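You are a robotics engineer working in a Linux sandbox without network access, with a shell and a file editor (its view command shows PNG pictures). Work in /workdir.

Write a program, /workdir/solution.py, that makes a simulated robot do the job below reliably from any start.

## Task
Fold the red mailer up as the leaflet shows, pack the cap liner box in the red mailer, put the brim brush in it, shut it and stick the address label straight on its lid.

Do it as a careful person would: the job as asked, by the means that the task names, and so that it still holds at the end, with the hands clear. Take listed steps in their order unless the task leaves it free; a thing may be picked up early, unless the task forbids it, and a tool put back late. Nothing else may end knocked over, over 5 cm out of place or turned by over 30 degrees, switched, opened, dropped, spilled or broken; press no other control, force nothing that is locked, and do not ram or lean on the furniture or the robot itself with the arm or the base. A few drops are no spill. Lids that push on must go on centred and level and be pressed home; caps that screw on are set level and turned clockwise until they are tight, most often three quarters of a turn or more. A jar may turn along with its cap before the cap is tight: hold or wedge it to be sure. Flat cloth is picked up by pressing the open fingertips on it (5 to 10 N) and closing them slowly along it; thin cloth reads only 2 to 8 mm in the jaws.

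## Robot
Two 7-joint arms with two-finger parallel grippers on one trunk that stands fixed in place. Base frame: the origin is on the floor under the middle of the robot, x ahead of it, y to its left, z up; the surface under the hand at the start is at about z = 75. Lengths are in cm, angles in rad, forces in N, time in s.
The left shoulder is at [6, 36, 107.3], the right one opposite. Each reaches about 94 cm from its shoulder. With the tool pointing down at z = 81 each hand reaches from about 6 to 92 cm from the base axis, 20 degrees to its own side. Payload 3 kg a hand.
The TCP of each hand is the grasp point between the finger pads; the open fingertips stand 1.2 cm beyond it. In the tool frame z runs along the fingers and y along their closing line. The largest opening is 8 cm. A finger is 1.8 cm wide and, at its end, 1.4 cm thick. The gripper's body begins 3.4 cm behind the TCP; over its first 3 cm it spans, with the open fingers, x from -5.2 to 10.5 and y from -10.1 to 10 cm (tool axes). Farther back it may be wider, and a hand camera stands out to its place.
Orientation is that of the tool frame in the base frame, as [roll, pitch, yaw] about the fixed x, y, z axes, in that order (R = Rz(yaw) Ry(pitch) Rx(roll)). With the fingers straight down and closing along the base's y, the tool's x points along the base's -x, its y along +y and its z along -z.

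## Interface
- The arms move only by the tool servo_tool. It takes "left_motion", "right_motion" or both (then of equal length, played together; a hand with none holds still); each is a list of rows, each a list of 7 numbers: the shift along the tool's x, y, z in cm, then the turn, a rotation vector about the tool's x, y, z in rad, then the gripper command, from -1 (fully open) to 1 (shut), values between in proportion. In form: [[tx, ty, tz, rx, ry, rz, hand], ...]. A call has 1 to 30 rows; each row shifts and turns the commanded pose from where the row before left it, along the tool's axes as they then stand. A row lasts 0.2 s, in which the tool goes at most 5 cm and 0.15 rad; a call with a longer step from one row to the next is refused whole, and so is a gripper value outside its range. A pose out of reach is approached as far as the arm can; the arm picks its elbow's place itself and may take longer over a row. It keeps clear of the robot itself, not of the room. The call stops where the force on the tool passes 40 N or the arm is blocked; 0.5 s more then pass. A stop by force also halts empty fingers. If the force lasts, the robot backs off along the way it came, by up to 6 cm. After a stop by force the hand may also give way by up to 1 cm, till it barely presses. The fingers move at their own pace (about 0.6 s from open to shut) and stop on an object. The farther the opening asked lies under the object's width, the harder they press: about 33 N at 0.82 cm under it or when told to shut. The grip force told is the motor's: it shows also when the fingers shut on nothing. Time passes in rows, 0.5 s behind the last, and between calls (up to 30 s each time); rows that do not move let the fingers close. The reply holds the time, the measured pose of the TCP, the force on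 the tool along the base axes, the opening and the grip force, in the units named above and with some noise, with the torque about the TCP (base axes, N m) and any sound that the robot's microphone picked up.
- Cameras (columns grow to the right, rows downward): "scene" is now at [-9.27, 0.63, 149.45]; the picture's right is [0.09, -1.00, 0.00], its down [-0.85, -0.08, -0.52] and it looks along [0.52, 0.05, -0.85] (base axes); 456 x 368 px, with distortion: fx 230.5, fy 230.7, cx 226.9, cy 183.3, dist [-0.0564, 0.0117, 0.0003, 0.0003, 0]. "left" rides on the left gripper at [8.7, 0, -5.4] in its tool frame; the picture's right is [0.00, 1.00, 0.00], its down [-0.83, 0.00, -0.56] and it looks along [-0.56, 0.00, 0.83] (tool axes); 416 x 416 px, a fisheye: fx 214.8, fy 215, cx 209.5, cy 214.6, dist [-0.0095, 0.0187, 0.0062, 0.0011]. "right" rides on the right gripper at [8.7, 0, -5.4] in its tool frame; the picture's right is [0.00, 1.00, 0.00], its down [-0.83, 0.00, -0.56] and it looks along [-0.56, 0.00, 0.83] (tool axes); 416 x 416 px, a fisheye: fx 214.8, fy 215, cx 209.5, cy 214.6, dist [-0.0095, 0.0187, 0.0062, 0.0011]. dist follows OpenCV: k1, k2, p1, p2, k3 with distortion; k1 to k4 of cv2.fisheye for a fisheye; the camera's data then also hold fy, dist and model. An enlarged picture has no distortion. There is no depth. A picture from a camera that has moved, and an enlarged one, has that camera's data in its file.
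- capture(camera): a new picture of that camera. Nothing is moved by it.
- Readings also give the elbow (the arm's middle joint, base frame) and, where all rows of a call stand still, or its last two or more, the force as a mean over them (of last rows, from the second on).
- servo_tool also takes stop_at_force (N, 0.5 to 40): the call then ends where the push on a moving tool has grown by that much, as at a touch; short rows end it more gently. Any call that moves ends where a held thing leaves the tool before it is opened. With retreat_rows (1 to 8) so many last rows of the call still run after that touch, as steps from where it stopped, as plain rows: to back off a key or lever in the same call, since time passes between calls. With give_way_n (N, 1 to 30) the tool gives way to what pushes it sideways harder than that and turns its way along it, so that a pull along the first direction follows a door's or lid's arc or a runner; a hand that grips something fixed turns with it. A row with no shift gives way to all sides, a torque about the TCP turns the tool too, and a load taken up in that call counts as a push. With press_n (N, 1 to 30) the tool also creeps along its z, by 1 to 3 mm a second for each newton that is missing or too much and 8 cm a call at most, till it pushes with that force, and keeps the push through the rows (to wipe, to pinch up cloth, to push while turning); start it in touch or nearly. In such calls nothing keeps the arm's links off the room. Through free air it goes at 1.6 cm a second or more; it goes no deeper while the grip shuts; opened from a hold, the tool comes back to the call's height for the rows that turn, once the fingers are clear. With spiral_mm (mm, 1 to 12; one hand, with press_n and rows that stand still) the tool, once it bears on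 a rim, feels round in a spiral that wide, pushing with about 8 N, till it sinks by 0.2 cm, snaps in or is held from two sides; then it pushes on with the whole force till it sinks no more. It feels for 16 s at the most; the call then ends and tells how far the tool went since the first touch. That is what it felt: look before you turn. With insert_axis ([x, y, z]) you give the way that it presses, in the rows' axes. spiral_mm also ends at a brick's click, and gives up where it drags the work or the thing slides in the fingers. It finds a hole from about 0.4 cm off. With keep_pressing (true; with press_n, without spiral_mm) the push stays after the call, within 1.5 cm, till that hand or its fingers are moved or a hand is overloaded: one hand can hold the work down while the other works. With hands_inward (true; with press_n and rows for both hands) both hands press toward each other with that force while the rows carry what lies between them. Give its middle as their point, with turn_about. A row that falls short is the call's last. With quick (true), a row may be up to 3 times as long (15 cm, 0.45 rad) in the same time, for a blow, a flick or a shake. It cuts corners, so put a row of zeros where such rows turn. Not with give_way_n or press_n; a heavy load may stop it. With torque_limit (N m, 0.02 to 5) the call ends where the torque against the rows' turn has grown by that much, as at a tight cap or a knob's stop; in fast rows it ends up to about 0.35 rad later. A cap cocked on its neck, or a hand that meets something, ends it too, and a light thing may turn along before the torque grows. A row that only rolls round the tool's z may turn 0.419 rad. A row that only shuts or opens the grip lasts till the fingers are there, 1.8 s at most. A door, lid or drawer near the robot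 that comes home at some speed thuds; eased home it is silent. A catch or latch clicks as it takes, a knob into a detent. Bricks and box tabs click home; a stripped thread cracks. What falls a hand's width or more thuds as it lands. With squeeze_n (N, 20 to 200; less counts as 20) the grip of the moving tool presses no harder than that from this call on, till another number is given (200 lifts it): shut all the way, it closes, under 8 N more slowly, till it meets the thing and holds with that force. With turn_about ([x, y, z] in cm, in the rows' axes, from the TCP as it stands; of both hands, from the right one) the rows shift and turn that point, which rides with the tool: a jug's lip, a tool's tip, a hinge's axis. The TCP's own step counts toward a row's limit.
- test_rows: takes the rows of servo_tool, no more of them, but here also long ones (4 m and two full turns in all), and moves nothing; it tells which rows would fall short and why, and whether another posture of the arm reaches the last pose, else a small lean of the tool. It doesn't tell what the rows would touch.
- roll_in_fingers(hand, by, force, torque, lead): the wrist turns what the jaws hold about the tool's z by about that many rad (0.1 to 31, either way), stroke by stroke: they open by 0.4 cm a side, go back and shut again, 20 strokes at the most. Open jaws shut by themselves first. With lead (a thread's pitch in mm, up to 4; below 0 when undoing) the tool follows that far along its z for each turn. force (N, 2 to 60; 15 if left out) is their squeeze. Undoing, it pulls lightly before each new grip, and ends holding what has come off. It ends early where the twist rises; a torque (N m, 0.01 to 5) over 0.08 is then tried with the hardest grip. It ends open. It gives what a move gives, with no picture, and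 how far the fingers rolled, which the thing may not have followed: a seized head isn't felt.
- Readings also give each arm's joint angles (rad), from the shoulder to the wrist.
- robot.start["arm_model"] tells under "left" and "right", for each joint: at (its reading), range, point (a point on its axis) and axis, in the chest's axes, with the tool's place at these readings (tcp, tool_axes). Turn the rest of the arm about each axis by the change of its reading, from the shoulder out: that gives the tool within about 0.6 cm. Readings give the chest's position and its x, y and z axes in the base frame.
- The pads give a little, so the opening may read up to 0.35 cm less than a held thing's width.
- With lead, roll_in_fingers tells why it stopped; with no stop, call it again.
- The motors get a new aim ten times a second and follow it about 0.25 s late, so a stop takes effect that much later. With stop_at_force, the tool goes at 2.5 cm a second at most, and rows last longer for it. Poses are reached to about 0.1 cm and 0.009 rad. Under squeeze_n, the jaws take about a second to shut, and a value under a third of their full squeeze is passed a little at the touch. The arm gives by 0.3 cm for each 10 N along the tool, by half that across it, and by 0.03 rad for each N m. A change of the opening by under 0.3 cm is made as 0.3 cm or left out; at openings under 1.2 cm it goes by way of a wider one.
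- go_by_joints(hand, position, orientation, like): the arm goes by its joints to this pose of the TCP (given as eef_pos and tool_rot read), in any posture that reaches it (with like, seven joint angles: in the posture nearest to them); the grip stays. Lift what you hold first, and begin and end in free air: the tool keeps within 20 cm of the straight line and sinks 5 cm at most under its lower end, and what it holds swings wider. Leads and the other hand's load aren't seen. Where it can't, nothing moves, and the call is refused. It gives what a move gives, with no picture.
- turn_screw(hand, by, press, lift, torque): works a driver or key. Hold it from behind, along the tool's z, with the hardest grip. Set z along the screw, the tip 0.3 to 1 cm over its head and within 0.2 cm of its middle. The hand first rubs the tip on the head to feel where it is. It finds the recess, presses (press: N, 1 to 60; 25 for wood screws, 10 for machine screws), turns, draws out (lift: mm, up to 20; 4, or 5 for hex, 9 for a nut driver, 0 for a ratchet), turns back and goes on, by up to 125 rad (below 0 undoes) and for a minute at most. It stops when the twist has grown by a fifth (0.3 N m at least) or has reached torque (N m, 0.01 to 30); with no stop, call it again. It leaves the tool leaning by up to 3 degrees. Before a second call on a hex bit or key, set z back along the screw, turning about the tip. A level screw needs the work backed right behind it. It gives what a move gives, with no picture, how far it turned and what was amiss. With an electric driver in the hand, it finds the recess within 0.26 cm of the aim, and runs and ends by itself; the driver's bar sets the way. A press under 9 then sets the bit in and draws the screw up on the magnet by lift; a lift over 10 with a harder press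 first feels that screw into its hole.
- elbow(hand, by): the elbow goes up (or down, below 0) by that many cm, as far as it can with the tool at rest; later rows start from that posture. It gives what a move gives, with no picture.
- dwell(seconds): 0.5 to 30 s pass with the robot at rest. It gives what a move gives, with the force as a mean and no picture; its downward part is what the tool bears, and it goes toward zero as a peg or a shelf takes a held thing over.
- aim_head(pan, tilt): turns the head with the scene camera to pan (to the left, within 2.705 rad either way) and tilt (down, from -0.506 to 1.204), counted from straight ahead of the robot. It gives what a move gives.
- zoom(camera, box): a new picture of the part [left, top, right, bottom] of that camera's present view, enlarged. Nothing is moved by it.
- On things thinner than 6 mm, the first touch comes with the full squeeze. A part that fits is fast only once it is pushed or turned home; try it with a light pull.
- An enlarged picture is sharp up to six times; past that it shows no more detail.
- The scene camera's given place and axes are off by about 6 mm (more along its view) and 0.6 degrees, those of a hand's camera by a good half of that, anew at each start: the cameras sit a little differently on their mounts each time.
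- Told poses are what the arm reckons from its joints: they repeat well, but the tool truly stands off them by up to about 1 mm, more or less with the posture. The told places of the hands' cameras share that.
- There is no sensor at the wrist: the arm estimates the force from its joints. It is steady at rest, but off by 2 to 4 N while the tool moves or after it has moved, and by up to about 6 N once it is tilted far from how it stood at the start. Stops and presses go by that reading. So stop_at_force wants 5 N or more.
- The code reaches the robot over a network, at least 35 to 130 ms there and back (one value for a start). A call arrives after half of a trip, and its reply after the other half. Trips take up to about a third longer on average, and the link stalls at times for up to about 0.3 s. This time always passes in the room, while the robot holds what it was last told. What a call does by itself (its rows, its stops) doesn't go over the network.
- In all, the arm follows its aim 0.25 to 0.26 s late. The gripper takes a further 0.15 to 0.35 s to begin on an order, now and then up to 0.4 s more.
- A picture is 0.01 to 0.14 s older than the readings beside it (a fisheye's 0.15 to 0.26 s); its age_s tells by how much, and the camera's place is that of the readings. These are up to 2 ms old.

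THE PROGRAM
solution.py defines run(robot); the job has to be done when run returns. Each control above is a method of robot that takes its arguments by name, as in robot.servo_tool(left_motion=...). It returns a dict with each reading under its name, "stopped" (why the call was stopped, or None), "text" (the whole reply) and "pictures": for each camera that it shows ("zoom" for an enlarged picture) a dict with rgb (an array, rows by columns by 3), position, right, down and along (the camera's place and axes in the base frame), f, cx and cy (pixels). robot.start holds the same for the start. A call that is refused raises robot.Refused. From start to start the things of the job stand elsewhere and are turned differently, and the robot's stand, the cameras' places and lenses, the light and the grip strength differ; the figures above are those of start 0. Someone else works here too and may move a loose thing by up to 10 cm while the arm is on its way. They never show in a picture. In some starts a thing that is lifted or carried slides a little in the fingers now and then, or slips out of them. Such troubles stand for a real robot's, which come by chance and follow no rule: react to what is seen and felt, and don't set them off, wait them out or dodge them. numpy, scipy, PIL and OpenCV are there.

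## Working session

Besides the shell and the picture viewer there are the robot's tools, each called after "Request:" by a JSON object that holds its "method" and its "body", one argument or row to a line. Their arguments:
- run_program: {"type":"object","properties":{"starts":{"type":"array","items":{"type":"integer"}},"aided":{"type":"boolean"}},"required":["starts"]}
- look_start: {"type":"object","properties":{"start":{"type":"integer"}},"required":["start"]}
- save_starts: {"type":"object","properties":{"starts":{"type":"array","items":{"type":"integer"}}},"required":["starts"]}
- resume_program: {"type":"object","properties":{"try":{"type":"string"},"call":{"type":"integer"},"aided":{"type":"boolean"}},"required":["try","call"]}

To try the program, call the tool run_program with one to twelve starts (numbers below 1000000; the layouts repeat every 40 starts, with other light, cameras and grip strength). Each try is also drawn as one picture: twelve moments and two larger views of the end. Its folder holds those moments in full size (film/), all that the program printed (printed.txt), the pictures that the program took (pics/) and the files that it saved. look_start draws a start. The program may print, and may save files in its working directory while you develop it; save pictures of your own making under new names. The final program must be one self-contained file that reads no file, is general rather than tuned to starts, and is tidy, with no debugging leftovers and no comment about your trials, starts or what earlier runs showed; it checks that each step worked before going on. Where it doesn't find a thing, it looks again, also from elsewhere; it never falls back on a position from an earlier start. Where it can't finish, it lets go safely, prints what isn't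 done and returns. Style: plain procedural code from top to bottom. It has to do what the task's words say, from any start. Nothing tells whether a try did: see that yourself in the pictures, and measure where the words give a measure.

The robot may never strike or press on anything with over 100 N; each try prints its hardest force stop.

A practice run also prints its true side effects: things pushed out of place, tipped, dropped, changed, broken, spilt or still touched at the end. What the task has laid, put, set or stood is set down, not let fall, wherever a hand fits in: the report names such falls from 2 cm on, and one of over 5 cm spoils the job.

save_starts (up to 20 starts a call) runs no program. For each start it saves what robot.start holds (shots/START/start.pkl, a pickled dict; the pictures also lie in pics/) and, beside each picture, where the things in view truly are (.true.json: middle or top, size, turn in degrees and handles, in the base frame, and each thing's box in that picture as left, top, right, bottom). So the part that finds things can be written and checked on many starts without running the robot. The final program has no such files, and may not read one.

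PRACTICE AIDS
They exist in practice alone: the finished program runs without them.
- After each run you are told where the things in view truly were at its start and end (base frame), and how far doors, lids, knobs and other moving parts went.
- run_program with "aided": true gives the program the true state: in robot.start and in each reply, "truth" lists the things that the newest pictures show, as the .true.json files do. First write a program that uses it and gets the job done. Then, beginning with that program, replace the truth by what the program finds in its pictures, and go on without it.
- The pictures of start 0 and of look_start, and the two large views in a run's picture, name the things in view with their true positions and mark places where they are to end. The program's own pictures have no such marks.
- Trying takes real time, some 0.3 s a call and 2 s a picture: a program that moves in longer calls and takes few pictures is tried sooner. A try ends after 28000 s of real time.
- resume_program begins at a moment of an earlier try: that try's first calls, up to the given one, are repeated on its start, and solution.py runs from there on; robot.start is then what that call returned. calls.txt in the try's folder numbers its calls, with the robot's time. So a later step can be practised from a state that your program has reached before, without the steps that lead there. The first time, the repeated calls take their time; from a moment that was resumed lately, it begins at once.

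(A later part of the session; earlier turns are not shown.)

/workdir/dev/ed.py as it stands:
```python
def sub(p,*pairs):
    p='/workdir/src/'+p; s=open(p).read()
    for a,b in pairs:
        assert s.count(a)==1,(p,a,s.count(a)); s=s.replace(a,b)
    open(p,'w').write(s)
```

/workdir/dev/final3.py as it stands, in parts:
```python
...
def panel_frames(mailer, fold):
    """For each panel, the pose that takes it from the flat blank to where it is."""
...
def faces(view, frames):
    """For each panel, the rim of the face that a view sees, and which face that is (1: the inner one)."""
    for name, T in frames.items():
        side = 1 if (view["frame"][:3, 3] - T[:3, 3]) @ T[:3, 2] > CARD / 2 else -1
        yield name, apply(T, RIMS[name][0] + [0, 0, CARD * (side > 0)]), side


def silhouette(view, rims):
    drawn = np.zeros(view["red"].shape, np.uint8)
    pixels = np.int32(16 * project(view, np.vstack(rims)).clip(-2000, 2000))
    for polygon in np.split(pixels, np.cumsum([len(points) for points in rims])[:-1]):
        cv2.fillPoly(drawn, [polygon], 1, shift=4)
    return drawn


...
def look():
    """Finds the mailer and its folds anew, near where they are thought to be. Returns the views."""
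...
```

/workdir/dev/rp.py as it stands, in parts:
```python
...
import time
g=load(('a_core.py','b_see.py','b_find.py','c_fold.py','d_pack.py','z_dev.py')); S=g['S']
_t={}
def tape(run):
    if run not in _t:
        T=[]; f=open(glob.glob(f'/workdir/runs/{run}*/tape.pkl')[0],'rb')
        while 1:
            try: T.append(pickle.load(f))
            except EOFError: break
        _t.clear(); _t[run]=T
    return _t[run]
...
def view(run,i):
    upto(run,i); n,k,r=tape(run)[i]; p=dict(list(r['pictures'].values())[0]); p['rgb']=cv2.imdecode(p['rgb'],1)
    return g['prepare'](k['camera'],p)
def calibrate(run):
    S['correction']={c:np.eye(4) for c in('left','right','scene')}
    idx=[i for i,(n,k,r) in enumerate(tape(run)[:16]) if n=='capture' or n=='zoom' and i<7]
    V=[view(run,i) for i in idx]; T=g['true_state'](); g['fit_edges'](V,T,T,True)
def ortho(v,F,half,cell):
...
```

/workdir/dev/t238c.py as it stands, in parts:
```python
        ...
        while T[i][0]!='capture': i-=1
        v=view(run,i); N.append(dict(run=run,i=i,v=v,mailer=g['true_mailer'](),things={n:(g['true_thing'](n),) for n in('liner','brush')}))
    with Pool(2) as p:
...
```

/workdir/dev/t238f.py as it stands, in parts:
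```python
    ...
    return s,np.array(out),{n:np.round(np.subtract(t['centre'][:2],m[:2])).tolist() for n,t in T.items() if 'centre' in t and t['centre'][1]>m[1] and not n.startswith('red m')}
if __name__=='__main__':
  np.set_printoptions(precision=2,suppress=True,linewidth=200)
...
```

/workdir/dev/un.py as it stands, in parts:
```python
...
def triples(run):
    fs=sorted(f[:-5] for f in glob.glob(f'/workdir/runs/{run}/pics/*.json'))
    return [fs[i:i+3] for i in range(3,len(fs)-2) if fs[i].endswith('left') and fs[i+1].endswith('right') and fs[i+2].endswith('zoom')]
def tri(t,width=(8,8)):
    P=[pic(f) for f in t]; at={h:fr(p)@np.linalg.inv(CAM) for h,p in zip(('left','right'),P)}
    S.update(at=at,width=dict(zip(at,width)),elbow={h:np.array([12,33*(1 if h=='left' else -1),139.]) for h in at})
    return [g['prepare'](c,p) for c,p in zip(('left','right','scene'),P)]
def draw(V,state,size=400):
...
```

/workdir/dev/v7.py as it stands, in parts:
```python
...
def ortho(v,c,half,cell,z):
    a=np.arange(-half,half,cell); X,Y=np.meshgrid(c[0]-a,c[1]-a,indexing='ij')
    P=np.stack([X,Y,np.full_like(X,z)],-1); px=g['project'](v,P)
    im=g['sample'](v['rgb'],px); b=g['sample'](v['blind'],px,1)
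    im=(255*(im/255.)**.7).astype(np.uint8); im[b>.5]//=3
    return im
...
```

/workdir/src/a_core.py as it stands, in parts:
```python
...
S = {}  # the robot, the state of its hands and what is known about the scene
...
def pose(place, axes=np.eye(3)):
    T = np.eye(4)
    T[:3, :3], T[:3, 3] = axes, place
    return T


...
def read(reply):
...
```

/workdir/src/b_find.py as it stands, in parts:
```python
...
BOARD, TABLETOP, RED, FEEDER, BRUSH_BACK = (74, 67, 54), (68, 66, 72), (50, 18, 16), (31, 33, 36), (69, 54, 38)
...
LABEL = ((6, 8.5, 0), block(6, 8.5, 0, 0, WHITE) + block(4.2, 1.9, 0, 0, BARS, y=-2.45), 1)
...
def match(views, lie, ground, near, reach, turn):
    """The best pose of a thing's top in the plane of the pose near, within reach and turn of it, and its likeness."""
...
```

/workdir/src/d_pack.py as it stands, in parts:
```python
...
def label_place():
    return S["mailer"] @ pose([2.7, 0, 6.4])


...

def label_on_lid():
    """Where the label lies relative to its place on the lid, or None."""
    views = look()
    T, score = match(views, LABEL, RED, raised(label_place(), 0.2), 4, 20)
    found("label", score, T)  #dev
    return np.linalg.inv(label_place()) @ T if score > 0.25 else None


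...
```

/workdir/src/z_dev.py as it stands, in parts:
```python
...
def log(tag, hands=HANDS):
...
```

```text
truly, at the start (base frame, cm): red mailer middle [65.5, 15.6, 75.1], turned -86.0 degrees; cap liner box middle [68.3, -16.3, 76.6], turned -92.0 degrees; red mailer inside top [65.9, 15.7, 75.3], turned -86.0 degrees; brim brush middle [60.8, -16.1, 76.7], turned -92.0 degrees; address label middle [79.4, -16.6, 83.3], turned -92.0 degrees; red mailer front wall middle [57.6, 15.1, 75.1], turned to 0.0 degrees (shut 90.0, open 0.0); red mailer left front ear middle [57.0, 25.2, 75.1], turned to -0.0 degrees (shut 90.0, open 0.0); red mailer left outer wall middle [64.7, 27.0, 75.1], turned to -0.0 degrees (shut 90.0, open 0.0); red mailer right front ear middle [58.4, 5.0, 75.1], turned to -0.0 degrees (shut 90.0, open 0.0); parcel board middle [73.8, -16.5, 75.4], turned -92.0 degrees; red mailer left wall top middle [64.4, 30.4, 75.1], turned to -0.0 degrees (shut 90.0, open 0.0); red mailer left inner wall middle [64.2, 33.7, 75.1], turned to -0.0 degrees (shut 90.0, open 0.0); red mailer right inner wall middle [66.7, -2.4, 75.1], turned to -0.0 degrees (shut 90.0, open 0.0); red mailer right outer wall middle [66.3, 4.3, 75.1], turned to -0.0 degrees (shut 90.0, open 0.0); red mailer left back ear middle [72.5, 26.3, 75.1], turned to 0.0 degrees (shut 90.0, open 0.0); red mailer back wall middle [73.4, 16.2, 75.1], turned to -0.0 degrees (shut 90.0, open 0.0)
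truly, at the end (base frame, cm): red mailer middle [57.2, 19.2, 75.1], turned -86.0 degrees; address label middle [57.5, 16.5, 81.2], turned -86.0 degrees; red mailer right wall top middle [57.7, 11.2, 81.2], turned to 94.8 degrees (shut 90.0, open 0.0); red mailer left wall top middle [56.7, 27.2, 81.3], turned to 89.4 degrees (shut 90.0, open 0.0); red mailer right front ear middle [54.9, 11.0, 78.1], turned to 89.4 degrees (shut 90.0, open 0.0); red mailer right outer wall middle [57.7, 10.8, 78.2], turned to 89.6 degrees (shut 90.0, open 0.0); red mailer left outer wall middle [56.7, 27.5, 78.2], turned to 89.5 degrees (shut 90.0, open 0.0); red mailer right lid wing middle [57.8, 12.0, 78.8], turned to 90.8 degrees (shut 90.0, open 0.0); red mailer left lid wing middle [56.9, 26.3, 78.8], turned to 91.7 degrees (shut 90.0, open 0.0); red mailer right inner wall middle [57.7, 11.5, 78.2], turned to 84.5 degrees (shut 90.0, open 0.0); red mailer left inner wall middle [56.7, 26.8, 78.3], turned to 89.9 degrees (shut 90.0, open 0.0); red mailer lid middle [57.2, 19.2, 81.0], turned to 91.5 degrees (shut 90.0, open 0.0); red mailer front wall middle [52.3, 18.8, 78.2], turned to 89.3 degrees (shut 90.0, open 0.0); red mailer tuck flap middle [52.6, 18.9, 78.1], turned to 88.1 degrees (shut 90.0, open 0.0); red mailer back wall middle [62.0, 19.5, 78.2], turned to 91.1 degrees (shut 90.0, open 0.0); parcel board middle [73.6, -16.5, 75.4], turned -92.0 degrees
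truly, parts that move: red mailer front wall turns from 90 (shut) to 0 (open) degrees: 0 at the start, 0 to 147.3 on the way, 89.3 at the end; red mailer left front ear turns from 90 (shut) to 0 (open) degrees: -0 at the start, -25.1 to 152.2 on the way, 89.4 at the end; red mailer left outer wall turns from 90 (shut) to 0 (open) degrees: -0 at the start, -1.3 to 90.4 on the way, 89.5 at the end; red mailer right front ear turns from 90 (shut) to 0 (open) degrees: -0 at the start, -25.1 to 150.9 on the way, 89.4 at the end; red mailer left wall top turns from 90 (shut) to 0 (open) degrees: -0 at the start, -0 to 97.7 on the way, 89.4 at the end; red mailer left inner wall turns from 90 (shut) to 0 (open) degrees: -0 at the start, -0 to 103.1 on the way, 89.9 at the end; red mailer right inner wall turns from 90 (shut) to 0 (open) degrees: -0 at the start, -0 to 109.5 on the way, 84.5 at the end; red mailer right outer wall turns from 90 (shut) to 0 (open) degrees: -0 at the start, -0.5 to 90.4 on the way, 89.6 at the end
The mailer is folded, packed, shut and labelled.
```

```bash
cd /workdir; cp solution.py dev/final4.py; ls runs/119_start250 runs/119_start250/film; tail -45 runs/119_start250/calls.txt | cut -c1-170; grep -n -i "stop" runs/119_start250/calls.txt | head; ls runs/119_start250/pics | grep png | tail -12
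```

```text
runs/119_start250:
calls.txt
film
film.png
pics
printed.txt
solution.py

runs/119_start250/film:
00_0s.png
01_25s.png
02_68s.png
03_92s.png
04_119s.png
05_180s.png
06_230s.png
07_323s.png
08_403s.png
09_511s.png
10_702s.png
11_776s.png
445 707.1 s servo_tool
446 708.7 s servo_tool
447 709.8 s servo_tool
448 710.6 s servo_tool
449 713.4 s servo_tool
450 715.0 s servo_tool
451 716.1 s dwell
452 716.3 s capture
453 716.4 s zoom
454 720.6 s servo_tool
455 721.7 s dwell
456 721.8 s capture
457 721.9 s capture
458 722.0 s zoom
459 723.5 s servo_tool
460 726.7 s servo_tool
461 727.8 s dwell
462 727.9 s capture
463 731.6 s servo_tool
464 733.6 s servo_tool
465 735.2 s servo_tool
466 736.5 s servo_tool
467 739.1 s servo_tool
468 740.3 s servo_tool
469 741.5 s servo_tool
470 743.9 s servo_tool
471 746.3 s servo_tool
472 748.7 s servo_tool
473 751.1 s servo_tool
474 753.5 s servo_tool
475 755.9 s servo_tool
476 757.5 s servo_tool
477 759.9 s servo_tool
478 760.9 s dwell
479 761.0 s capture
480 761.1 s capture
481 761.2 s zoom
482 764.5 s servo_tool
483 766.1 s servo_tool
484 767.3 s servo_tool
485 768.9 s servo_tool
486 769.7 s servo_tool
487 770.5 s servo_tool
488 772.9 s go_by_joints
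489 776.4 s go_by_joints
485_right.png
486_zoom.png
492_right.png
500_right.png
501_zoom.png
504_left.png
505_right.png
506_zoom.png
510_left.png
528_left.png
529_right.png
530_zoom.png
```

View /workdir/runs/119_start250/film.png

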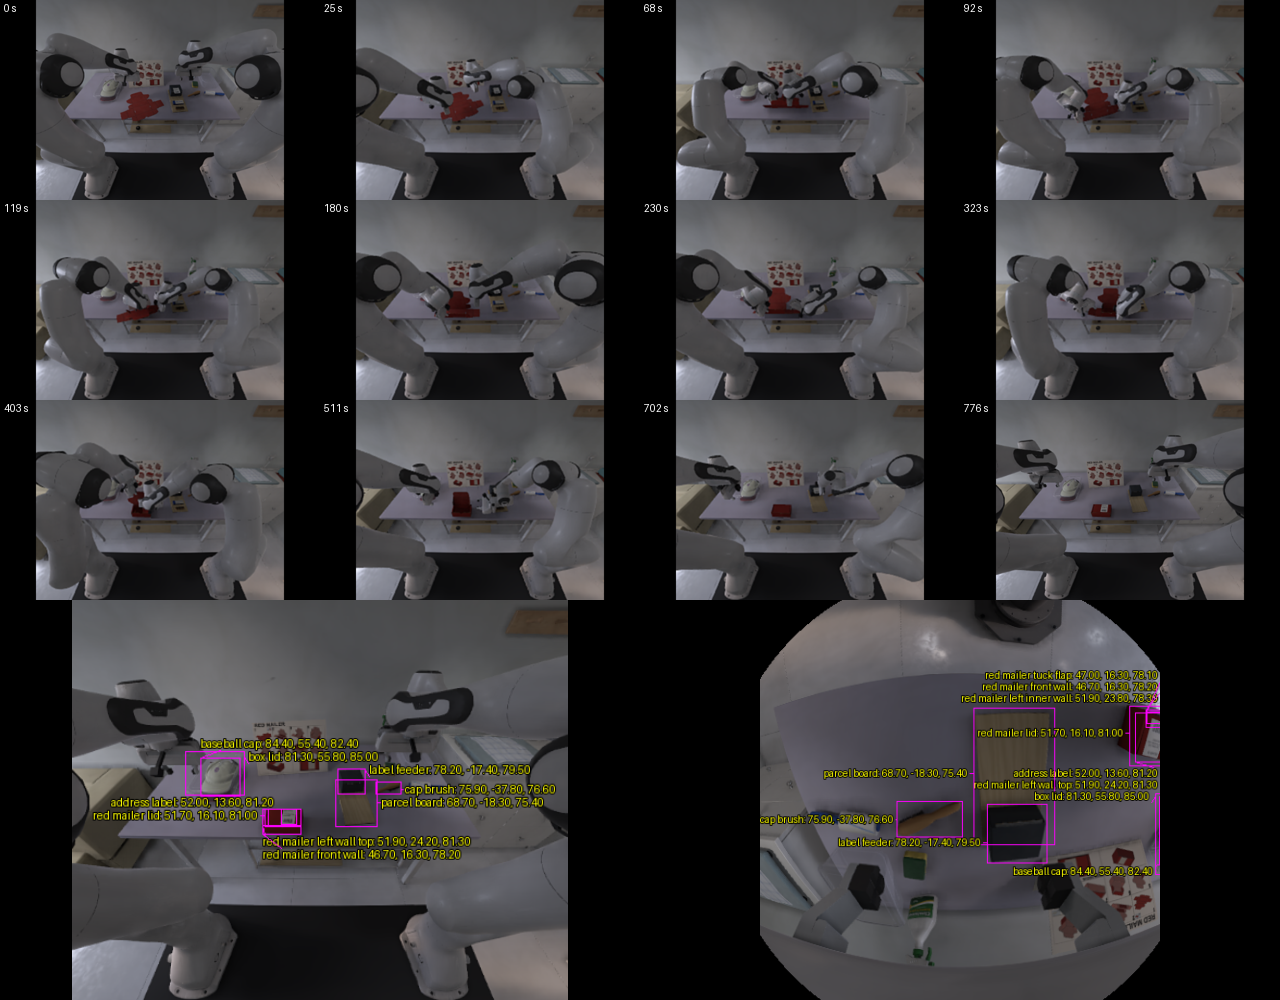

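```bash
cd /workdir; sed -n '/^def fit_edges/,/^def moved_from/p' src/b_see.py | head -230
```

```text
def fit_edges(views, state, expected, calibrate=False):
    """Fits the mailer's outline to the edges of the red. With calibrate, the cameras' mounts are fitted too.

    Returns the state and the share of the outline that was found where it is drawn. A camera
    that is too near to agree with the others costs only a little of that share.
    """
    cameras, count, moved = list(S["correction"]), len(state), carried_by()
    hinge_spread = [1.0 if calibrate else 4 if name.endswith("top") else 10 for name in HINGES]
    mount_spread = [(0.6 if camera == "scene" else 0.35) if calibrate else 0.04 for camera in cameras for _ in range(6)]
    spread = np.r_[3, 3, 10, hinge_spread, mount_spread, [0.4] * len(views)]
    values = np.r_[state, np.zeros(len(spread) - count)]
    prior = np.r_[state[:3], expected[3:], values[count:]]
    for reach in (12, 12, 8, 8, 5, 3, 3, 3) if calibrate else (7, 5, 4, 3, 3):
        frames = panel_frames(*unpack(values[:count]))
        pivots = np.array([apply(frames[name], [*PANELS[name][1], CARD / 2]) for name in HINGES])
        axes = np.array([frames[name][:3, :2] @ PANELS[name][2] for name in HINGES])
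        mounts = [pose(m[:3], cv2.Rodrigues(np.radians(m[3:]))[0]) for m in values[count:count + 18].reshape(3, 6)]
        slopes, misses = [], []
        for k, view in enumerate(views):
            c = cameras.index(view["camera"])
            view = dict(view, frame=view["frame"] @ mounts[c])
            points, owners, pixels, out = outline_points(view, frames, reach)
            pull = np.stack([((project(view, points + 0.01 * axis) - pixels) * out).sum(1) / 0.01 for axis in np.eye(3)], 1)
            slope = np.zeros((len(points), len(values)))
            slope[:, :2], slope[:, 2] = pull[:, :2], np.radians(np.cross(points - frames["base"][:3, 3], pull)[:, 2])
            slope[:, 3:count] = np.radians((np.cross(points[:, None] - pivots, pull[:, None]) * axes).sum(2)) * moved[owners]
            lever = np.radians(np.cross(points - view["frame"][:3, 3], pull))
            slope[:, count + 6 * c:count + 6 * c + 6] = -np.hstack([pull @ view["frame"][:3, :3], lever @ view["frame"][:3, :3]])
            slope[:, count + 18 + k] = 1
            noise = np.hypot(0.6, 0.1 * np.linalg.norm(pull, axis=1))
            slopes.append(slope / noise[:, None])
            misses.append((edge_offsets(view, pixels, out, reach) - values[count + 18 + k]) / noise)
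        slope, miss = np.vstack(slopes), np.concatenate(misses)
        weight = np.nan_to_num(0.3 / (1 + (miss / (reach / 3)) ** 2))
        normal = (slope.T * weight) @ slope + np.diag(spread ** -2.0)
        values += np.linalg.solve(normal, slope.T @ (weight * np.nan_to_num(miss)) + (prior - values) / spread ** 2)
    if calibrate:
        for camera, mount in zip(cameras, mounts):
            S["correction"][camera] = S["correction"][camera] @ mount
    S["fit"] = values[count:], len(miss)  #dev
    hits, points = np.array([((np.abs(each) < 2).sum(), len(each)) for each in misses]).T
    but_one = (hits.sum() - hits) / np.maximum(points.sum() - points, 120)
    return values[:count], max(hits.sum() / max(points.sum(), 120), 0.85 * but_one.max())


def weigh_pixels(views, state):
    """Notes in each view what a pixel that is wrongly drawn or left out counts for."""
    middle = apply(level(*state[:3]), [0, 3, 4])
    for view in views:
        area = (max(np.linalg.norm(view["frame"][:3, 3] - middle), 12) / view["focal"][0]) ** 2 * (1 - view["blind"])
        view["stake"] = (area * view["red"]).sum()
        view["cost"] = (area * np.where(view["red"] > 0, -1, 0.7)).astype(np.float32)


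def best_fit(views, starts, expected):
    fits = [fit_edges(views, start, expected) for start in starts]
    return min(fits, key=lambda fit: misfit(views, fit[0], expected) - 30 * fit[1])


# ---------------------------------------------------------------- looking at the mailer

def hand_view(hand):
    return prepare(hand, S["robot"].capture(camera=hand)["pictures"][hand])


def scene_view(middle, radius):
    """An enlarged view from the head of what lies within radius of middle."""
    whole = S["scene"]
    size = np.array(whole["red"].shape[::-1])
    half = min(whole["focal"][0] * radius / np.linalg.norm(whole["frame"][:3, 3] - middle), size.min() / 2)
    centre = project(whole, np.asarray(middle, float)).clip(half, size - half)
    box = [int(v) for v in (*(centre - half), *(centre + half))]
    return prepare("scene", S["robot"].zoom(camera="scene", box=box)["pictures"]["zoom"])


def mailer_views():
    wait(0.5)
    return [*map(hand_view, HANDS), scene_view(apply(S["mailer"], [0, 5, 3]), 28)]


def believed():
    return np.r_[S["mailer"][:2, 3], yaw_of(S["mailer"]), [min(S["fold"][name], 93) for name in HINGES]]


def look():
    """Finds the mailer and its folds anew, near where they are thought to be. Returns the views."""
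    views, expected = mailer_views(), believed()
    weigh_pixels(views, expected)
    state, share = best_fit(views, [expected, descend(views, expected, expected)], expected)
    if share < 0.85:
        state, share = best_fit(views, [state, search_folds(views, state, expected)], expected)
    if share < 0.78:
        found = search_pose(views, expected, 13.5, 32)
        state, share = best_fit(views, [state, descend(views, found, expected)], expected)
    seen(views, state, share)  #dev
    check(share > 0.65, "the mailer is not seen as it was expected")
    S["mailer"], S["fold"] = unpack(state)
    return views


def folded(ranges):
    return all(low < S["fold"][name] < high for name, (low, high) in ranges.items())


def moved_from(before, now, distance, turn):
```

```bash
cd /workdir/dev; cat > t250.py <<'E'
from un import *
import sys
S['tipped']=False; S['correction']={c:np.eye(4) for c in('left','right','scene')}
H=g['HINGES']
T=triples('119_start250'); V=tri(T[-1],(6,6)); print(T[-1])
fold=dict.fromkeys(H,90.); exp=np.r_[51.7,16.1,-91.5,[fold[h] for h in H]]
g['weigh_pixels'](V,exp); st,sh=g['fit_edges'](V,exp,exp); print(st.round(1),sh)
S['mailer']=g['level'](*st[:3])
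for vs in (V,V[:1],V[1:2],V[2:]):
    P,s=g['match'](vs,g['LABEL'],g['RED'],g['raised'](g['label_place'](),0.2),4,20); D=np.linalg.inv(g['label_place']())@P; print(round(s,2),D[:2,3].round(2),g['yaw_of'](D))
O=np.hstack([ortho(v,g['level'](51.7,16.1,-91.5,81.3),10,0.04) for v in V]); O=(O*(255/np.percentile(O,99.5))).clip(0,255).astype(np.uint8)
cv2.imwrite('v.png',np.vstack([draw(V,st,500),O])[...,::-1])
E
python t250.py
```

```text
['/workdir/runs/119_start250/pics/528_left', '/workdir/runs/119_start250/pics/529_right', '/workdir/runs/119_start250/pics/530_zoom']
[ 51.7  16.2 -91.3  88.1  90.5  90.4  89.8  86.2  90.   90.   88.8  90.
  90.   89.6  90.   90.   86.9  90.   90. ] 0.8080985915492958
0.45 [-0.28  0.48] -1.0
0.45 [-0.52  0.2 ] -6.0
0.54 [0.08 1.22] 3.999999999999999
0.6 [-0.36 -2.06] 0.4999999999999999
```

View /workdir/dev/v.png

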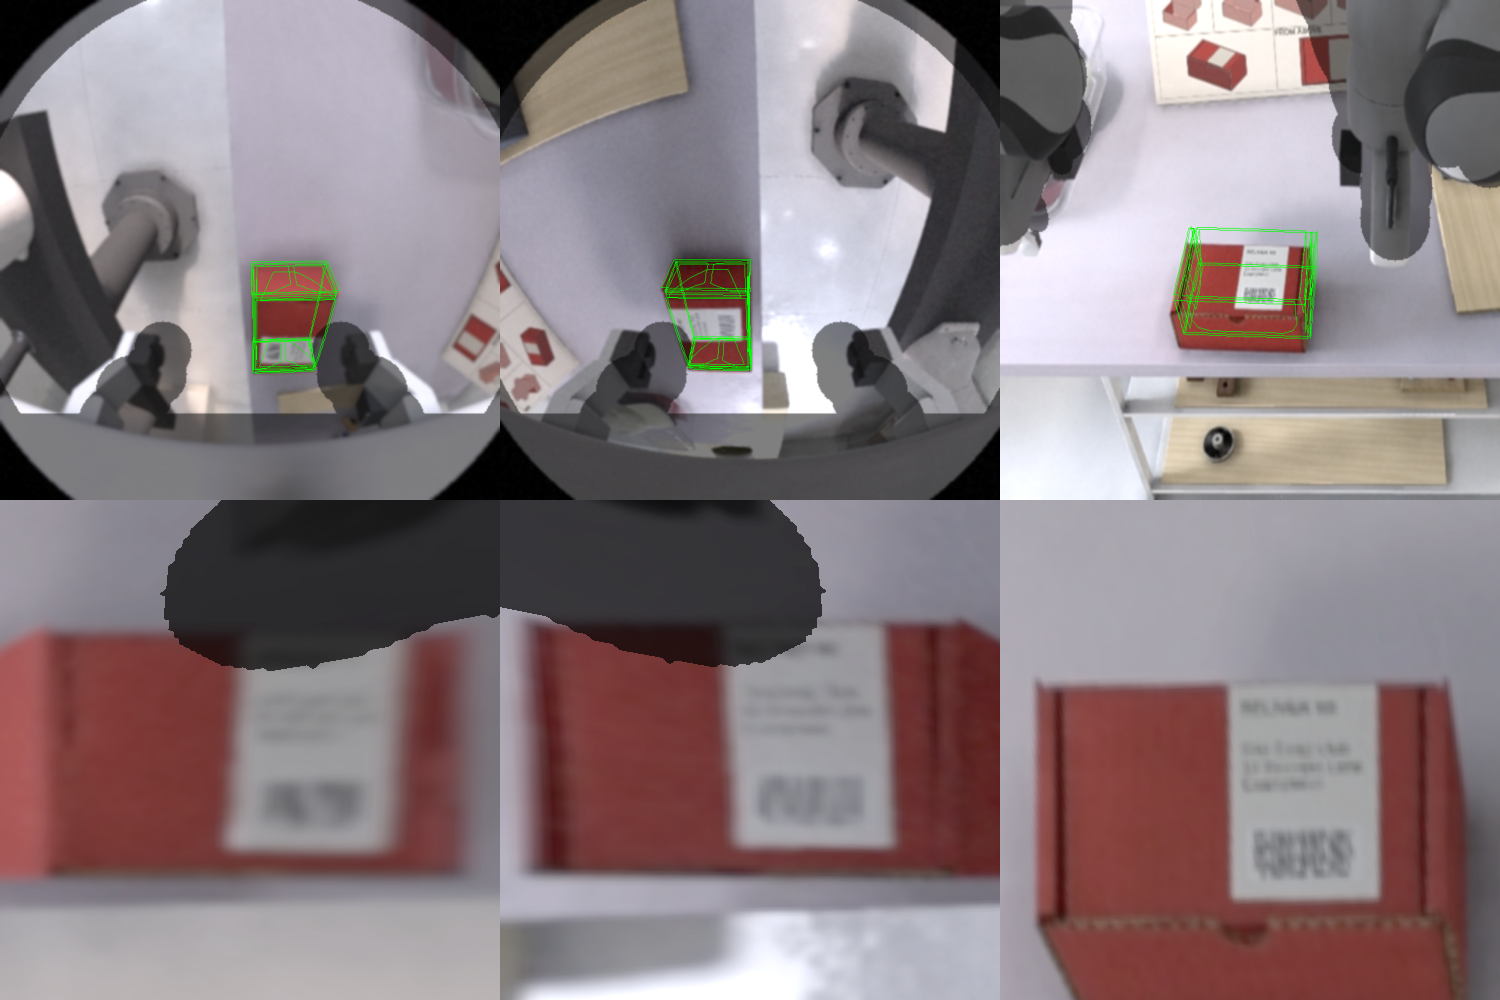

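```bash
cd /workdir; grep -h "^END label" runs/09[4-9]*/log.txt runs/10[0-5]*/log.txt runs/111*/log.txt | awk '{print $3,$4}' | tr '\n' ' '; echo; python - <<'E'
import re
for s in(250,256,252,249):
    L=[l.split() for l in open(f'runs/119_start{s}/calls.txt')]; L=[l for l in L if l and l[0].isdigit()]
    out=[];n=0;t0=0
    for l in L:
        if l[3]=='servo_tool': n+=1
        elif l[3]=='capture' and n: out.append(f'{n}'+(f'@{l[0]}' if s==250 else '')); n=0
    print(s,' '.join(out))
E
sed -n '/^def move/,/^def go(/p' src/a_core.py; grep -n "^def faces" -A14 src/b_see.py
```

```text
[2.71,0.35,6.20] -0.0 [35.97,15.53,8.30] 2.0 [2.70,0.25,6.20] 0.0 [2.31,0.26,6.20] -1.0 [2.75,0.02,11.00] -1.0 [2.60,0.15,6.25] -0.0 [2.70,-0.10,6.20] 1.0 [2.60,0.25,6.20] -0.0 [2.60,0.30,6.20] 1.0 [2.60,0.20,6.20] 0.0 [2.70,0.01,6.20] 1.0 [2.80,0.05,6.20] 1.0 [2.61,0.12,6.20] -0.0 [2.50,0.16,6.25] 2.0 [2.62,0.22,6.20] 1.0 [2.60,0.25,6.20] -0.0 [27.93,38.84,8.30] -133.0 [2.71,0.11,6.20] 1.0 [2.60,0.20,6.20] 0.0 [3.00,-0.20,6.20] 2.0 [33.47,21.45,8.30] -2.0 [35.20,12.40,8.30] 0.0 [35.28,19.17,8.30] -169.0 [2.60,0.30,6.20] 0.0 [2.70,0.15,6.20] -0.0 
250 1@3 1@8 1@13 2@19 1@23 3@30 4@38 24@66 6@77 6@88 1@93 3@100 4@108 1@113 3@120 1@125 7@138 10@152 7@165 1@170 3@177 2@183 7@196 9@209 1@214 14@232 1@237 2@243 1@248 10@262 7@274 1@279 2@285 6@296 7@309 1@314 5@323 8@335 2@341 3@346 1@349 6@357 6@367 1@370 2@376 3@381 1@384 6@392 6@402 1@405 1@410 14@428 2@438 2@444 6@452 1@456 2@462 15@479
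256 1 1 1 2 1 3 5 27 6 6 1 3 4 1 3 1 7 10 1 3 2 7 9 1 14 1 2 1 10 7 1 2 6 1 5 8 2 3 1 6 6 1 7 2 3 1 5 6 1 1 14 2 2 5 1 2 15
252 1 1 1 2 1 3 4 24 6 6 1 3 4 1 3 1 7 10 1 3 2 7 9 1 15 7 1 2 1 10 7 1 2 6 1 6 8 2 3 1 5 6 1 2 3 1 5 6 1 1 13 2 2 5 1 2 15
249 1 1 1 2 1 3 5 26 6 6 1 3 2 7 10 1 3 2 7 9 1 14 1 2 1 10 7 1 2 6 1 6 8 2 3 1 6 6 1 2 3 1 6 6 1 1 13 2 2 5 1 2 15
def move(ways, step=4.0, turn=0.145, retries=1, **options):
    """Takes each hand named along its list of poses or (pose, opening) pairs.

    step and turn are the most it does in one row. After a stop it goes on as often
    as retries allows; a flap that springs out of the jaws counts for little.
    """
    while True:
        rows = into_rows(ways, step, turn)
        motions = {}
        for hand in rows:
            motions[hand + "_motion"] = []
            for T, opening in rows[hand][:30]:
                D = np.linalg.inv(aim(hand)) @ T
                opening = 0 if loaded(hand) else opening
                grip = np.clip(1 - opening / 4, -1, 1)
                row = [*D[:3, 3], *Rotation.from_matrix(D[:3, :3]).as_rotvec(), grip]
                motions[hand + "_motion"].append([float(v) for v in row])
                S["aim"][hand], S["opening"][hand] = T, opening
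        reply = S["robot"].servo_tool(**motions, **options)
        read(reply)
        heard(reply)  #dev
        missed = False
        for hand in HANDS:
            short = any(key.startswith(hand + " hand") for key in reply)
            if reply["stopped"] or short:
                missed |= short and max(np.divide(gap(S["at"][hand], aim(hand)), (1.5, 0.1))) > 1
                S["aim"][hand] = S["at"][hand]
        done, emptied = 30, "left the tool" in (reply["stopped"] or "")
        if reply["stopped"]:
            retries -= 0.2 if emptied else 1
            row = re.search(r"row (\d+)", reply["stopped"])
            done = int(row.group(1)) - 1 if row else 0
        if any(map(loaded, ways)) and S["load"]["name"] != "label":
            if emptied:
                jaws(S["load"]["hand"], 0, 6)
            check_load()
        check(retries >= 0 and not missed, reply["stopped"] or "a hand could not go its way")
        ways = {hand: rows[hand][done:] for hand in rows}
        if not any(ways.values()):
            return


def go(hand, *way, **options):
126:def faces(view, frames):
127-    """For each panel, the rim of the face that a view sees, and which face that is (1: the inner one)."""
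128-    for name, T in frames.items():
129-        side = 1 if (view["frame"][:3, 3] - T[:3, 3]) @ T[:3, 2] > CARD / 2 else -1
130-        yield name, apply(T, RIMS[name][0] + [0, 0, CARD * (side > 0)]), side
131-
132-
133-def silhouette(view, rims):
134-    drawn = np.zeros(view["red"].shape, np.uint8)
135-    pixels = np.int32(16 * project(view, np.vstack(rims)).clip(-2000, 2000))
136-    for polygon in np.split(pixels, np.cumsum([len(points) for points in rims])[:-1]):
137-        cv2.fillPoly(drawn, [polygon], 1, shift=4)
138-    return drawn
139-
140-
```

```bash
cd /workdir/dev; python - <<'E'
from ed import sub
sub('d_pack.py',
('return S["mailer"] @ pose([2.7, 0, 6.4])','return S["mailer"] @ pose([2.7, -0.15, 6.4])'),
('''def label_on_lid():
    """Where the label lies relative to its place on the lid, or None."""
    views = look()
    T, score = match(views, LABEL,''','''def on_red(view):
    """The view with all that lies round the mailer painted in its colour."""
    inside = silhouette(view, [points for _, points, _ in faces(view, panel_frames(S["mailer"], S["fold"]))])
    red = np.median(np.vstack([view["rgb"][view["red"] * inside > 0], RED]), 0)
    return dict(view, rgb=np.where(cv2.erode(inside, np.ones((3, 3)))[..., None], view["rgb"], np.float32(red)))


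def label_on_lid():
    """Where the label lies relative to its place on the lid, or None."""
    views = [on_red(view) for view in look()]
    T, score = match(views, LABEL,'''))
E
cd ../src; ./mk; cd ../dev; cat > t250b.py <<'E'
from rp import *
from multiprocessing import Pool
import os
g['say']=lambda *a:None
def one(run):
    try:
        calibrate(run); T=tape(run); S['tipped']=False
        I=[i for i in range(2,len(T)) if T[i][0]=='zoom' and T[i-1][0]==T[i-2][0]=='capture']; out=[]
        for i in I[-3:]:
            V=[view(run,k) for k in(i-2,i-1,i)]; exp=g['true_state']()
            g['weigh_pixels'](V,exp); st,sh=g['fit_edges'](V,exp,exp); S['mailer'],S['fold']=g['unpack'](st)
            if S['fold']['lid']<80: continue
            Lt=np.linalg.inv(g['label_place']())@g['true_thing']('label'); on=abs(Lt[2,3])<.5 and np.hypot(*Lt[:2,3])<3; row=[on]
            for vs in(V,[g['on_red'](v) for v in V]):
                P,s=g['match'](vs,g['LABEL'],g['RED'],g['raised'](g['label_place'](),0.2),4,20); D=np.linalg.inv(g['true_thing']('label'))@P
                row+=[s,*D[:2,3],g['yaw_of'](D)] if on else [s,0,0,0]
            out.append(row)
        return run,np.array(out)
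    except Exception as e: return run,repr(e)
if __name__=='__main__':
    np.set_printoptions(precision=2,suppress=True,linewidth=200)
    runs=[os.path.basename(os.path.dirname(f)) for f in sorted(glob.glob('../runs/*/log.txt')) if int(f.split('/')[2][:3])>=90 and 'END label [2' in open(f).read() and os.path.exists(f.replace('log.txt','tape.pkl'))]
    with Pool(2) as p:
        for r,o in p.map(one,runs): print(r,o if isinstance(o,str) else f'{o[-1]} neg {o[o[:,0]==0][:,[1,5]].ravel()}' if len(o) else '')
E
time OMP_NUM_THREADS=1 python t250b.py
```

```text
090_start41 [ 1.    0.45  0.04 -0.03 -0.13  0.88  0.08 -0.07  0.37] neg [-0.02  0.02  0.03  0.04]
090_start44 [ 1.    0.49 -0.05 -0.18  0.53  0.88 -0.05 -0.14  0.53] neg [-0.03  0.03  0.04  0.09]
090_start48 [ 1.    0.5  -0.04  0.17 -1.22  0.91  0.    0.13  0.28] neg [-0.02  0.06  0.03  0.03]
090_start49 [ 1.    0.52 -0.05  0.1   1.19  0.92 -0.02 -0.02  0.69] neg [-0.    0.06  0.01  0.04]
090_start52 [ 1.    0.46 -0.06  0.04 -0.58  0.92 -0.02 -0.04  0.42] neg [-0.02  0.03  0.01  0.04]
090_start54 [ 1.    0.48 -0.    0.04 -0.69  0.9   0.04  0.04 -0.19] neg [0.01 0.06 0.03 0.08]
090_start56 [ 1.    0.48 -0.03 -0.02  0.31  0.89  0.01 -0.06  0.31] neg [0.   0.05 0.02 0.05]
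090_start59 [ 1.    0.48 -0.15  0.07 -1.1   0.9  -0.11  0.11 -0.1 ] neg [-0.02  0.04  0.04  0.05]
090_start60 [ 1.    0.44  0.01 -0.15 -0.33  0.89  0.05 -0.11  0.67] neg [0.02 0.05 0.03 0.06]
090_start62 [ 1.    0.42 -0.05  0.13 -0.45  0.88 -0.05  0.09  0.55] neg [-0.04  0.03 -0.    0.05]
093_start57 [ 1.    0.52  0.02  0.24  0.15  0.92  0.06 -0.    0.15] neg [-0.04  0.05  0.01  0.04]
094_start43 [ 1.    0.49  0.03 -0.02 -1.45  0.91  0.07 -0.1  -0.45] neg [0.01 0.05 0.05 0.07]
094_start52 [ 1.    0.45 -0.11 -0.1  -1.47  0.91 -0.07 -0.06  0.03] neg [-0.02  0.04  0.    0.02]
094_start61 [ 1.    0.44 -0.16  0.02 -0.29  0.89 -0.08  0.06 -0.29] neg [0.   0.09 0.03 0.11]
094_start63 
094_start64 [1.   0.54 0.   0.04 0.12 0.91 0.04 0.04 0.12] neg [-0.01  0.06  0.03  0.06]
094_start65 [ 1.    0.52 -0.15 -0.11  0.01  0.9  -0.11 -0.11  0.51] neg [0.02 0.06 0.02 0.05]
094_start66 [ 1.    0.54 -0.01  0.14  0.6   0.9  -0.01  0.06  0.1 ] neg [-0.04  0.07  0.02  0.03]
094_start71 [ 1.    0.54  0.03  0.07  0.18  0.9   0.07  0.07 -0.32] neg [-0.02  0.06  0.02  0.05]
094_start74 [ 1.    0.5  -0.05  0.07  0.18  0.9  -0.05  0.03  0.68] neg [-0.01  0.06  0.04  0.05]
094_start77 [ 1.    0.51 -0.12  0.05  0.55  0.9  -0.08  0.05  1.05] neg [0.02 0.06 0.04 0.06]
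094_start78 [ 1.    0.46 -0.02 -0.05 -0.96  0.9  -0.02 -0.05  0.04] neg [-0.02  0.03  0.01  0.01]
095_start63 [ 1.    0.51  0.07 -0.   -0.03  0.9   0.11 -0.    0.97] neg [-0.01  0.04  0.04  0.01]
097_start63 [ 1.    0.51  0.04 -0.02  0.56  0.9   0.08 -0.02  0.56] neg [0.   0.05 0.03 0.02]
098_start48 [ 1.    0.51 -0.03  0.16 -1.16  0.91  0.01  0.08  0.34] neg [-0.01  0.06  0.03  0.06]
100_start204 [ 1.    0.49  0.02  0.05 -0.8   0.89  0.06  0.05  0.2 ] neg [-0.03  0.04  0.01  0.05]
100_start206 
100_start208 [ 1.    0.48 -0.04  0.02 -1.18  0.9   0.04 -0.06  0.32] neg [-0.01  0.06  0.04  0.03]
100_start211 [ 1.    0.47 -0.02 -0.02  0.12  0.89 -0.02 -0.06  0.12] neg [0.01 0.08 0.02 0.05]
108_start212 [ 1.    0.48 -0.    0.   -0.16  0.9   0.04  0.04  0.34] neg [0.   0.04 0.03 0.03]
108_start224 [ 1.    0.48 -0.05 -0.03 -0.05  0.9  -0.01 -0.03  0.45] neg [-0.    0.04  0.03  0.03]
108_start226 [ 1.    0.45 -0.06  0.11 -0.46  0.89 -0.02  0.03  0.54] neg [-0.    0.04  0.04  0.04]
108_start228 [ 1.    0.52 -0.06 -0.08 -0.43  0.9  -0.02 -0.08  0.07] neg [-0.    0.06  0.01  0.03]
111_start238 [ 1.    0.52 -0.01 -0.11  0.2   0.9  -0.01 -0.07  0.2 ] neg [0.01 0.06 0.03 0.05]
111_start240 [ 1.    0.5  -0.07 -0.2  -0.57  0.89 -0.07 -0.2  -0.07] neg [-0.02  0.05  0.03  0.04]
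real	3m2.499s
user	4m54.667s
sys	0m20.020s
```

Request:
{"method": "run_program", "body": {
  "starts": [250],
  "aided": true
}}

```text
start 250: the program ran to its end; ended at 906 s after 574 calls; force stops 0; side effects: none; picture: runs/120_start250/film.png
truly, at the start (base frame, cm): red mailer middle [56.0, 16.1, 75.1], turned -65.0 degrees; cap liner box middle [63.4, -18.9, 76.6], turned -85.0 degrees; red mailer inside top [56.4, 16.3, 75.3], turned -65.0 degrees; brim brush middle [55.9, -19.6, 76.7], turned -85.0 degrees; address label middle [74.4, -17.8, 83.3], turned -85.0 degrees; red mailer left back ear middle [58.8, 28.6, 75.1], turned to 0.0 degrees (shut 90.0, open 0.0); red mailer back wall middle [63.2, 19.5, 75.1], turned to -0.0 degrees (shut 90.0, open 0.0); red mailer left lid wing middle [66.3, 31.3, 75.1], turned to 0.0 degrees (shut 90.0, open 0.0); red mailer lid middle [70.3, 22.7, 75.1], turned to -0.0 degrees (shut 90.0, open 0.0); red mailer left outer wall middle [51.2, 26.5, 75.1], turned to -0.0 degrees (shut 90.0, open 0.0); red mailer left wall top middle [49.8, 29.6, 75.1], turned to -0.0 degrees (shut 90.0, open 0.0); red mailer tuck flap middle [77.0, 25.8, 75.1], turned to -0.0 degrees (shut 90.0, open 0.0); red mailer left inner wall middle [48.4, 32.6, 75.1], turned to -0.0 degrees (shut 90.0, open 0.0); red mailer right back ear middle [67.3, 10.2, 75.1], turned to 0.0 degrees (shut 90.0, open 0.0); red mailer right lid wing middle [74.2, 14.2, 75.1], turned to 0.0 degrees (shut 90.0, open 0.0); label feeder middle [78.4, -17.4, 79.5], turned -85.0 degrees
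truly, at the end (base frame, cm): address label middle [51.8, 13.3, 81.2], turned -90.0 degrees; red mailer left wall top middle [52.0, 23.9, 81.3], turned to 90.0 degrees (shut 90.0, open 0.0); red mailer right wall top middle [51.8, 7.8, 81.2], turned to 94.8 degrees (shut 90.0, open 0.0); red mailer right front ear middle [49.0, 7.9, 78.1], turned to 89.4 degrees (shut 90.0, open 0.0); red mailer left outer wall middle [52.0, 24.2, 78.2], turned to 89.5 degrees (shut 90.0, open 0.0); red mailer right outer wall middle [51.7, 7.5, 78.2], turned to 89.6 degrees (shut 90.0, open 0.0); red mailer right lid wing middle [51.9, 8.7, 78.8], turned to 91.2 degrees (shut 90.0, open 0.0); red mailer left inner wall middle [51.9, 23.5, 78.3], turned to 89.3 degrees (shut 90.0, open 0.0); red mailer right inner wall middle [51.8, 8.2, 78.2], turned to 84.5 degrees (shut 90.0, open 0.0); red mailer lid middle [51.9, 15.9, 81.0], turned to 91.5 degrees (shut 90.0, open 0.0); red mailer front wall middle [46.9, 15.9, 78.2], turned to 89.3 degrees (shut 90.0, open 0.0); red mailer tuck flap middle [47.2, 15.9, 78.1], turned to 88.1 degrees (shut 90.0, open 0.0); red mailer back wall middle [56.7, 15.8, 78.2], turned to 91.2 degrees (shut 90.0, open 0.0); parcel board middle [68.9, -18.3, 75.4], turned -85.0 degrees; label feeder middle [78.5, -17.4, 79.5], turned -85.0 degrees; box lid middle [81.3, 55.8, 85.0], turned -88.0 degrees
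truly, parts that move: red mailer left back ear turns from 90 (shut) to 0 (open) degrees: 0 at the start, -41.2 to 147.9 on the way, 89.4 at the end; red mailer back wall turns from 90 (shut) to 0 (open) degrees: -0 at the start, -0 to 152.4 on the way, 91.2 at the end; red mailer left lid wing turns from 90 (shut) to 0 (open) degrees: 0 at the start, -0.9 to 155.8 on the way, 90.4 at the end; red mailer lid turns from 90 (shut) to 0 (open) degrees: -0 at the start, -75.4 to 91.5 on the way, 91.5 at the end; red mailer left outer wall turns from 90 (shut) to 0 (open) degrees: -0 at the start, -0 to 90.4 on the way, 89.5 at the end; red mailer left wall top turns from 90 (shut) to 0 (open) degrees: -0 at the start, -0 to 95.6 on the way, 90 at the end; red mailer tuck flap turns from 90 (shut) to 0 (open) degrees: -0 at the start, -2.5 to 118.5 on the way, 88.1 at the end; red mailer left inner wall turns from 90 (shut) to 0 (open) degrees: -0 at the start, -0 to 109 on the way, 89.3 at the end
Setback in trying to pack the cap liner box: the liner has been moved.
Setback in trying to pack the cap liner box: the liner has been moved.
Setback in trying to pack the cap liner box: the liner has been moved.
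The mailer is folded, packed, shut and labelled.
```

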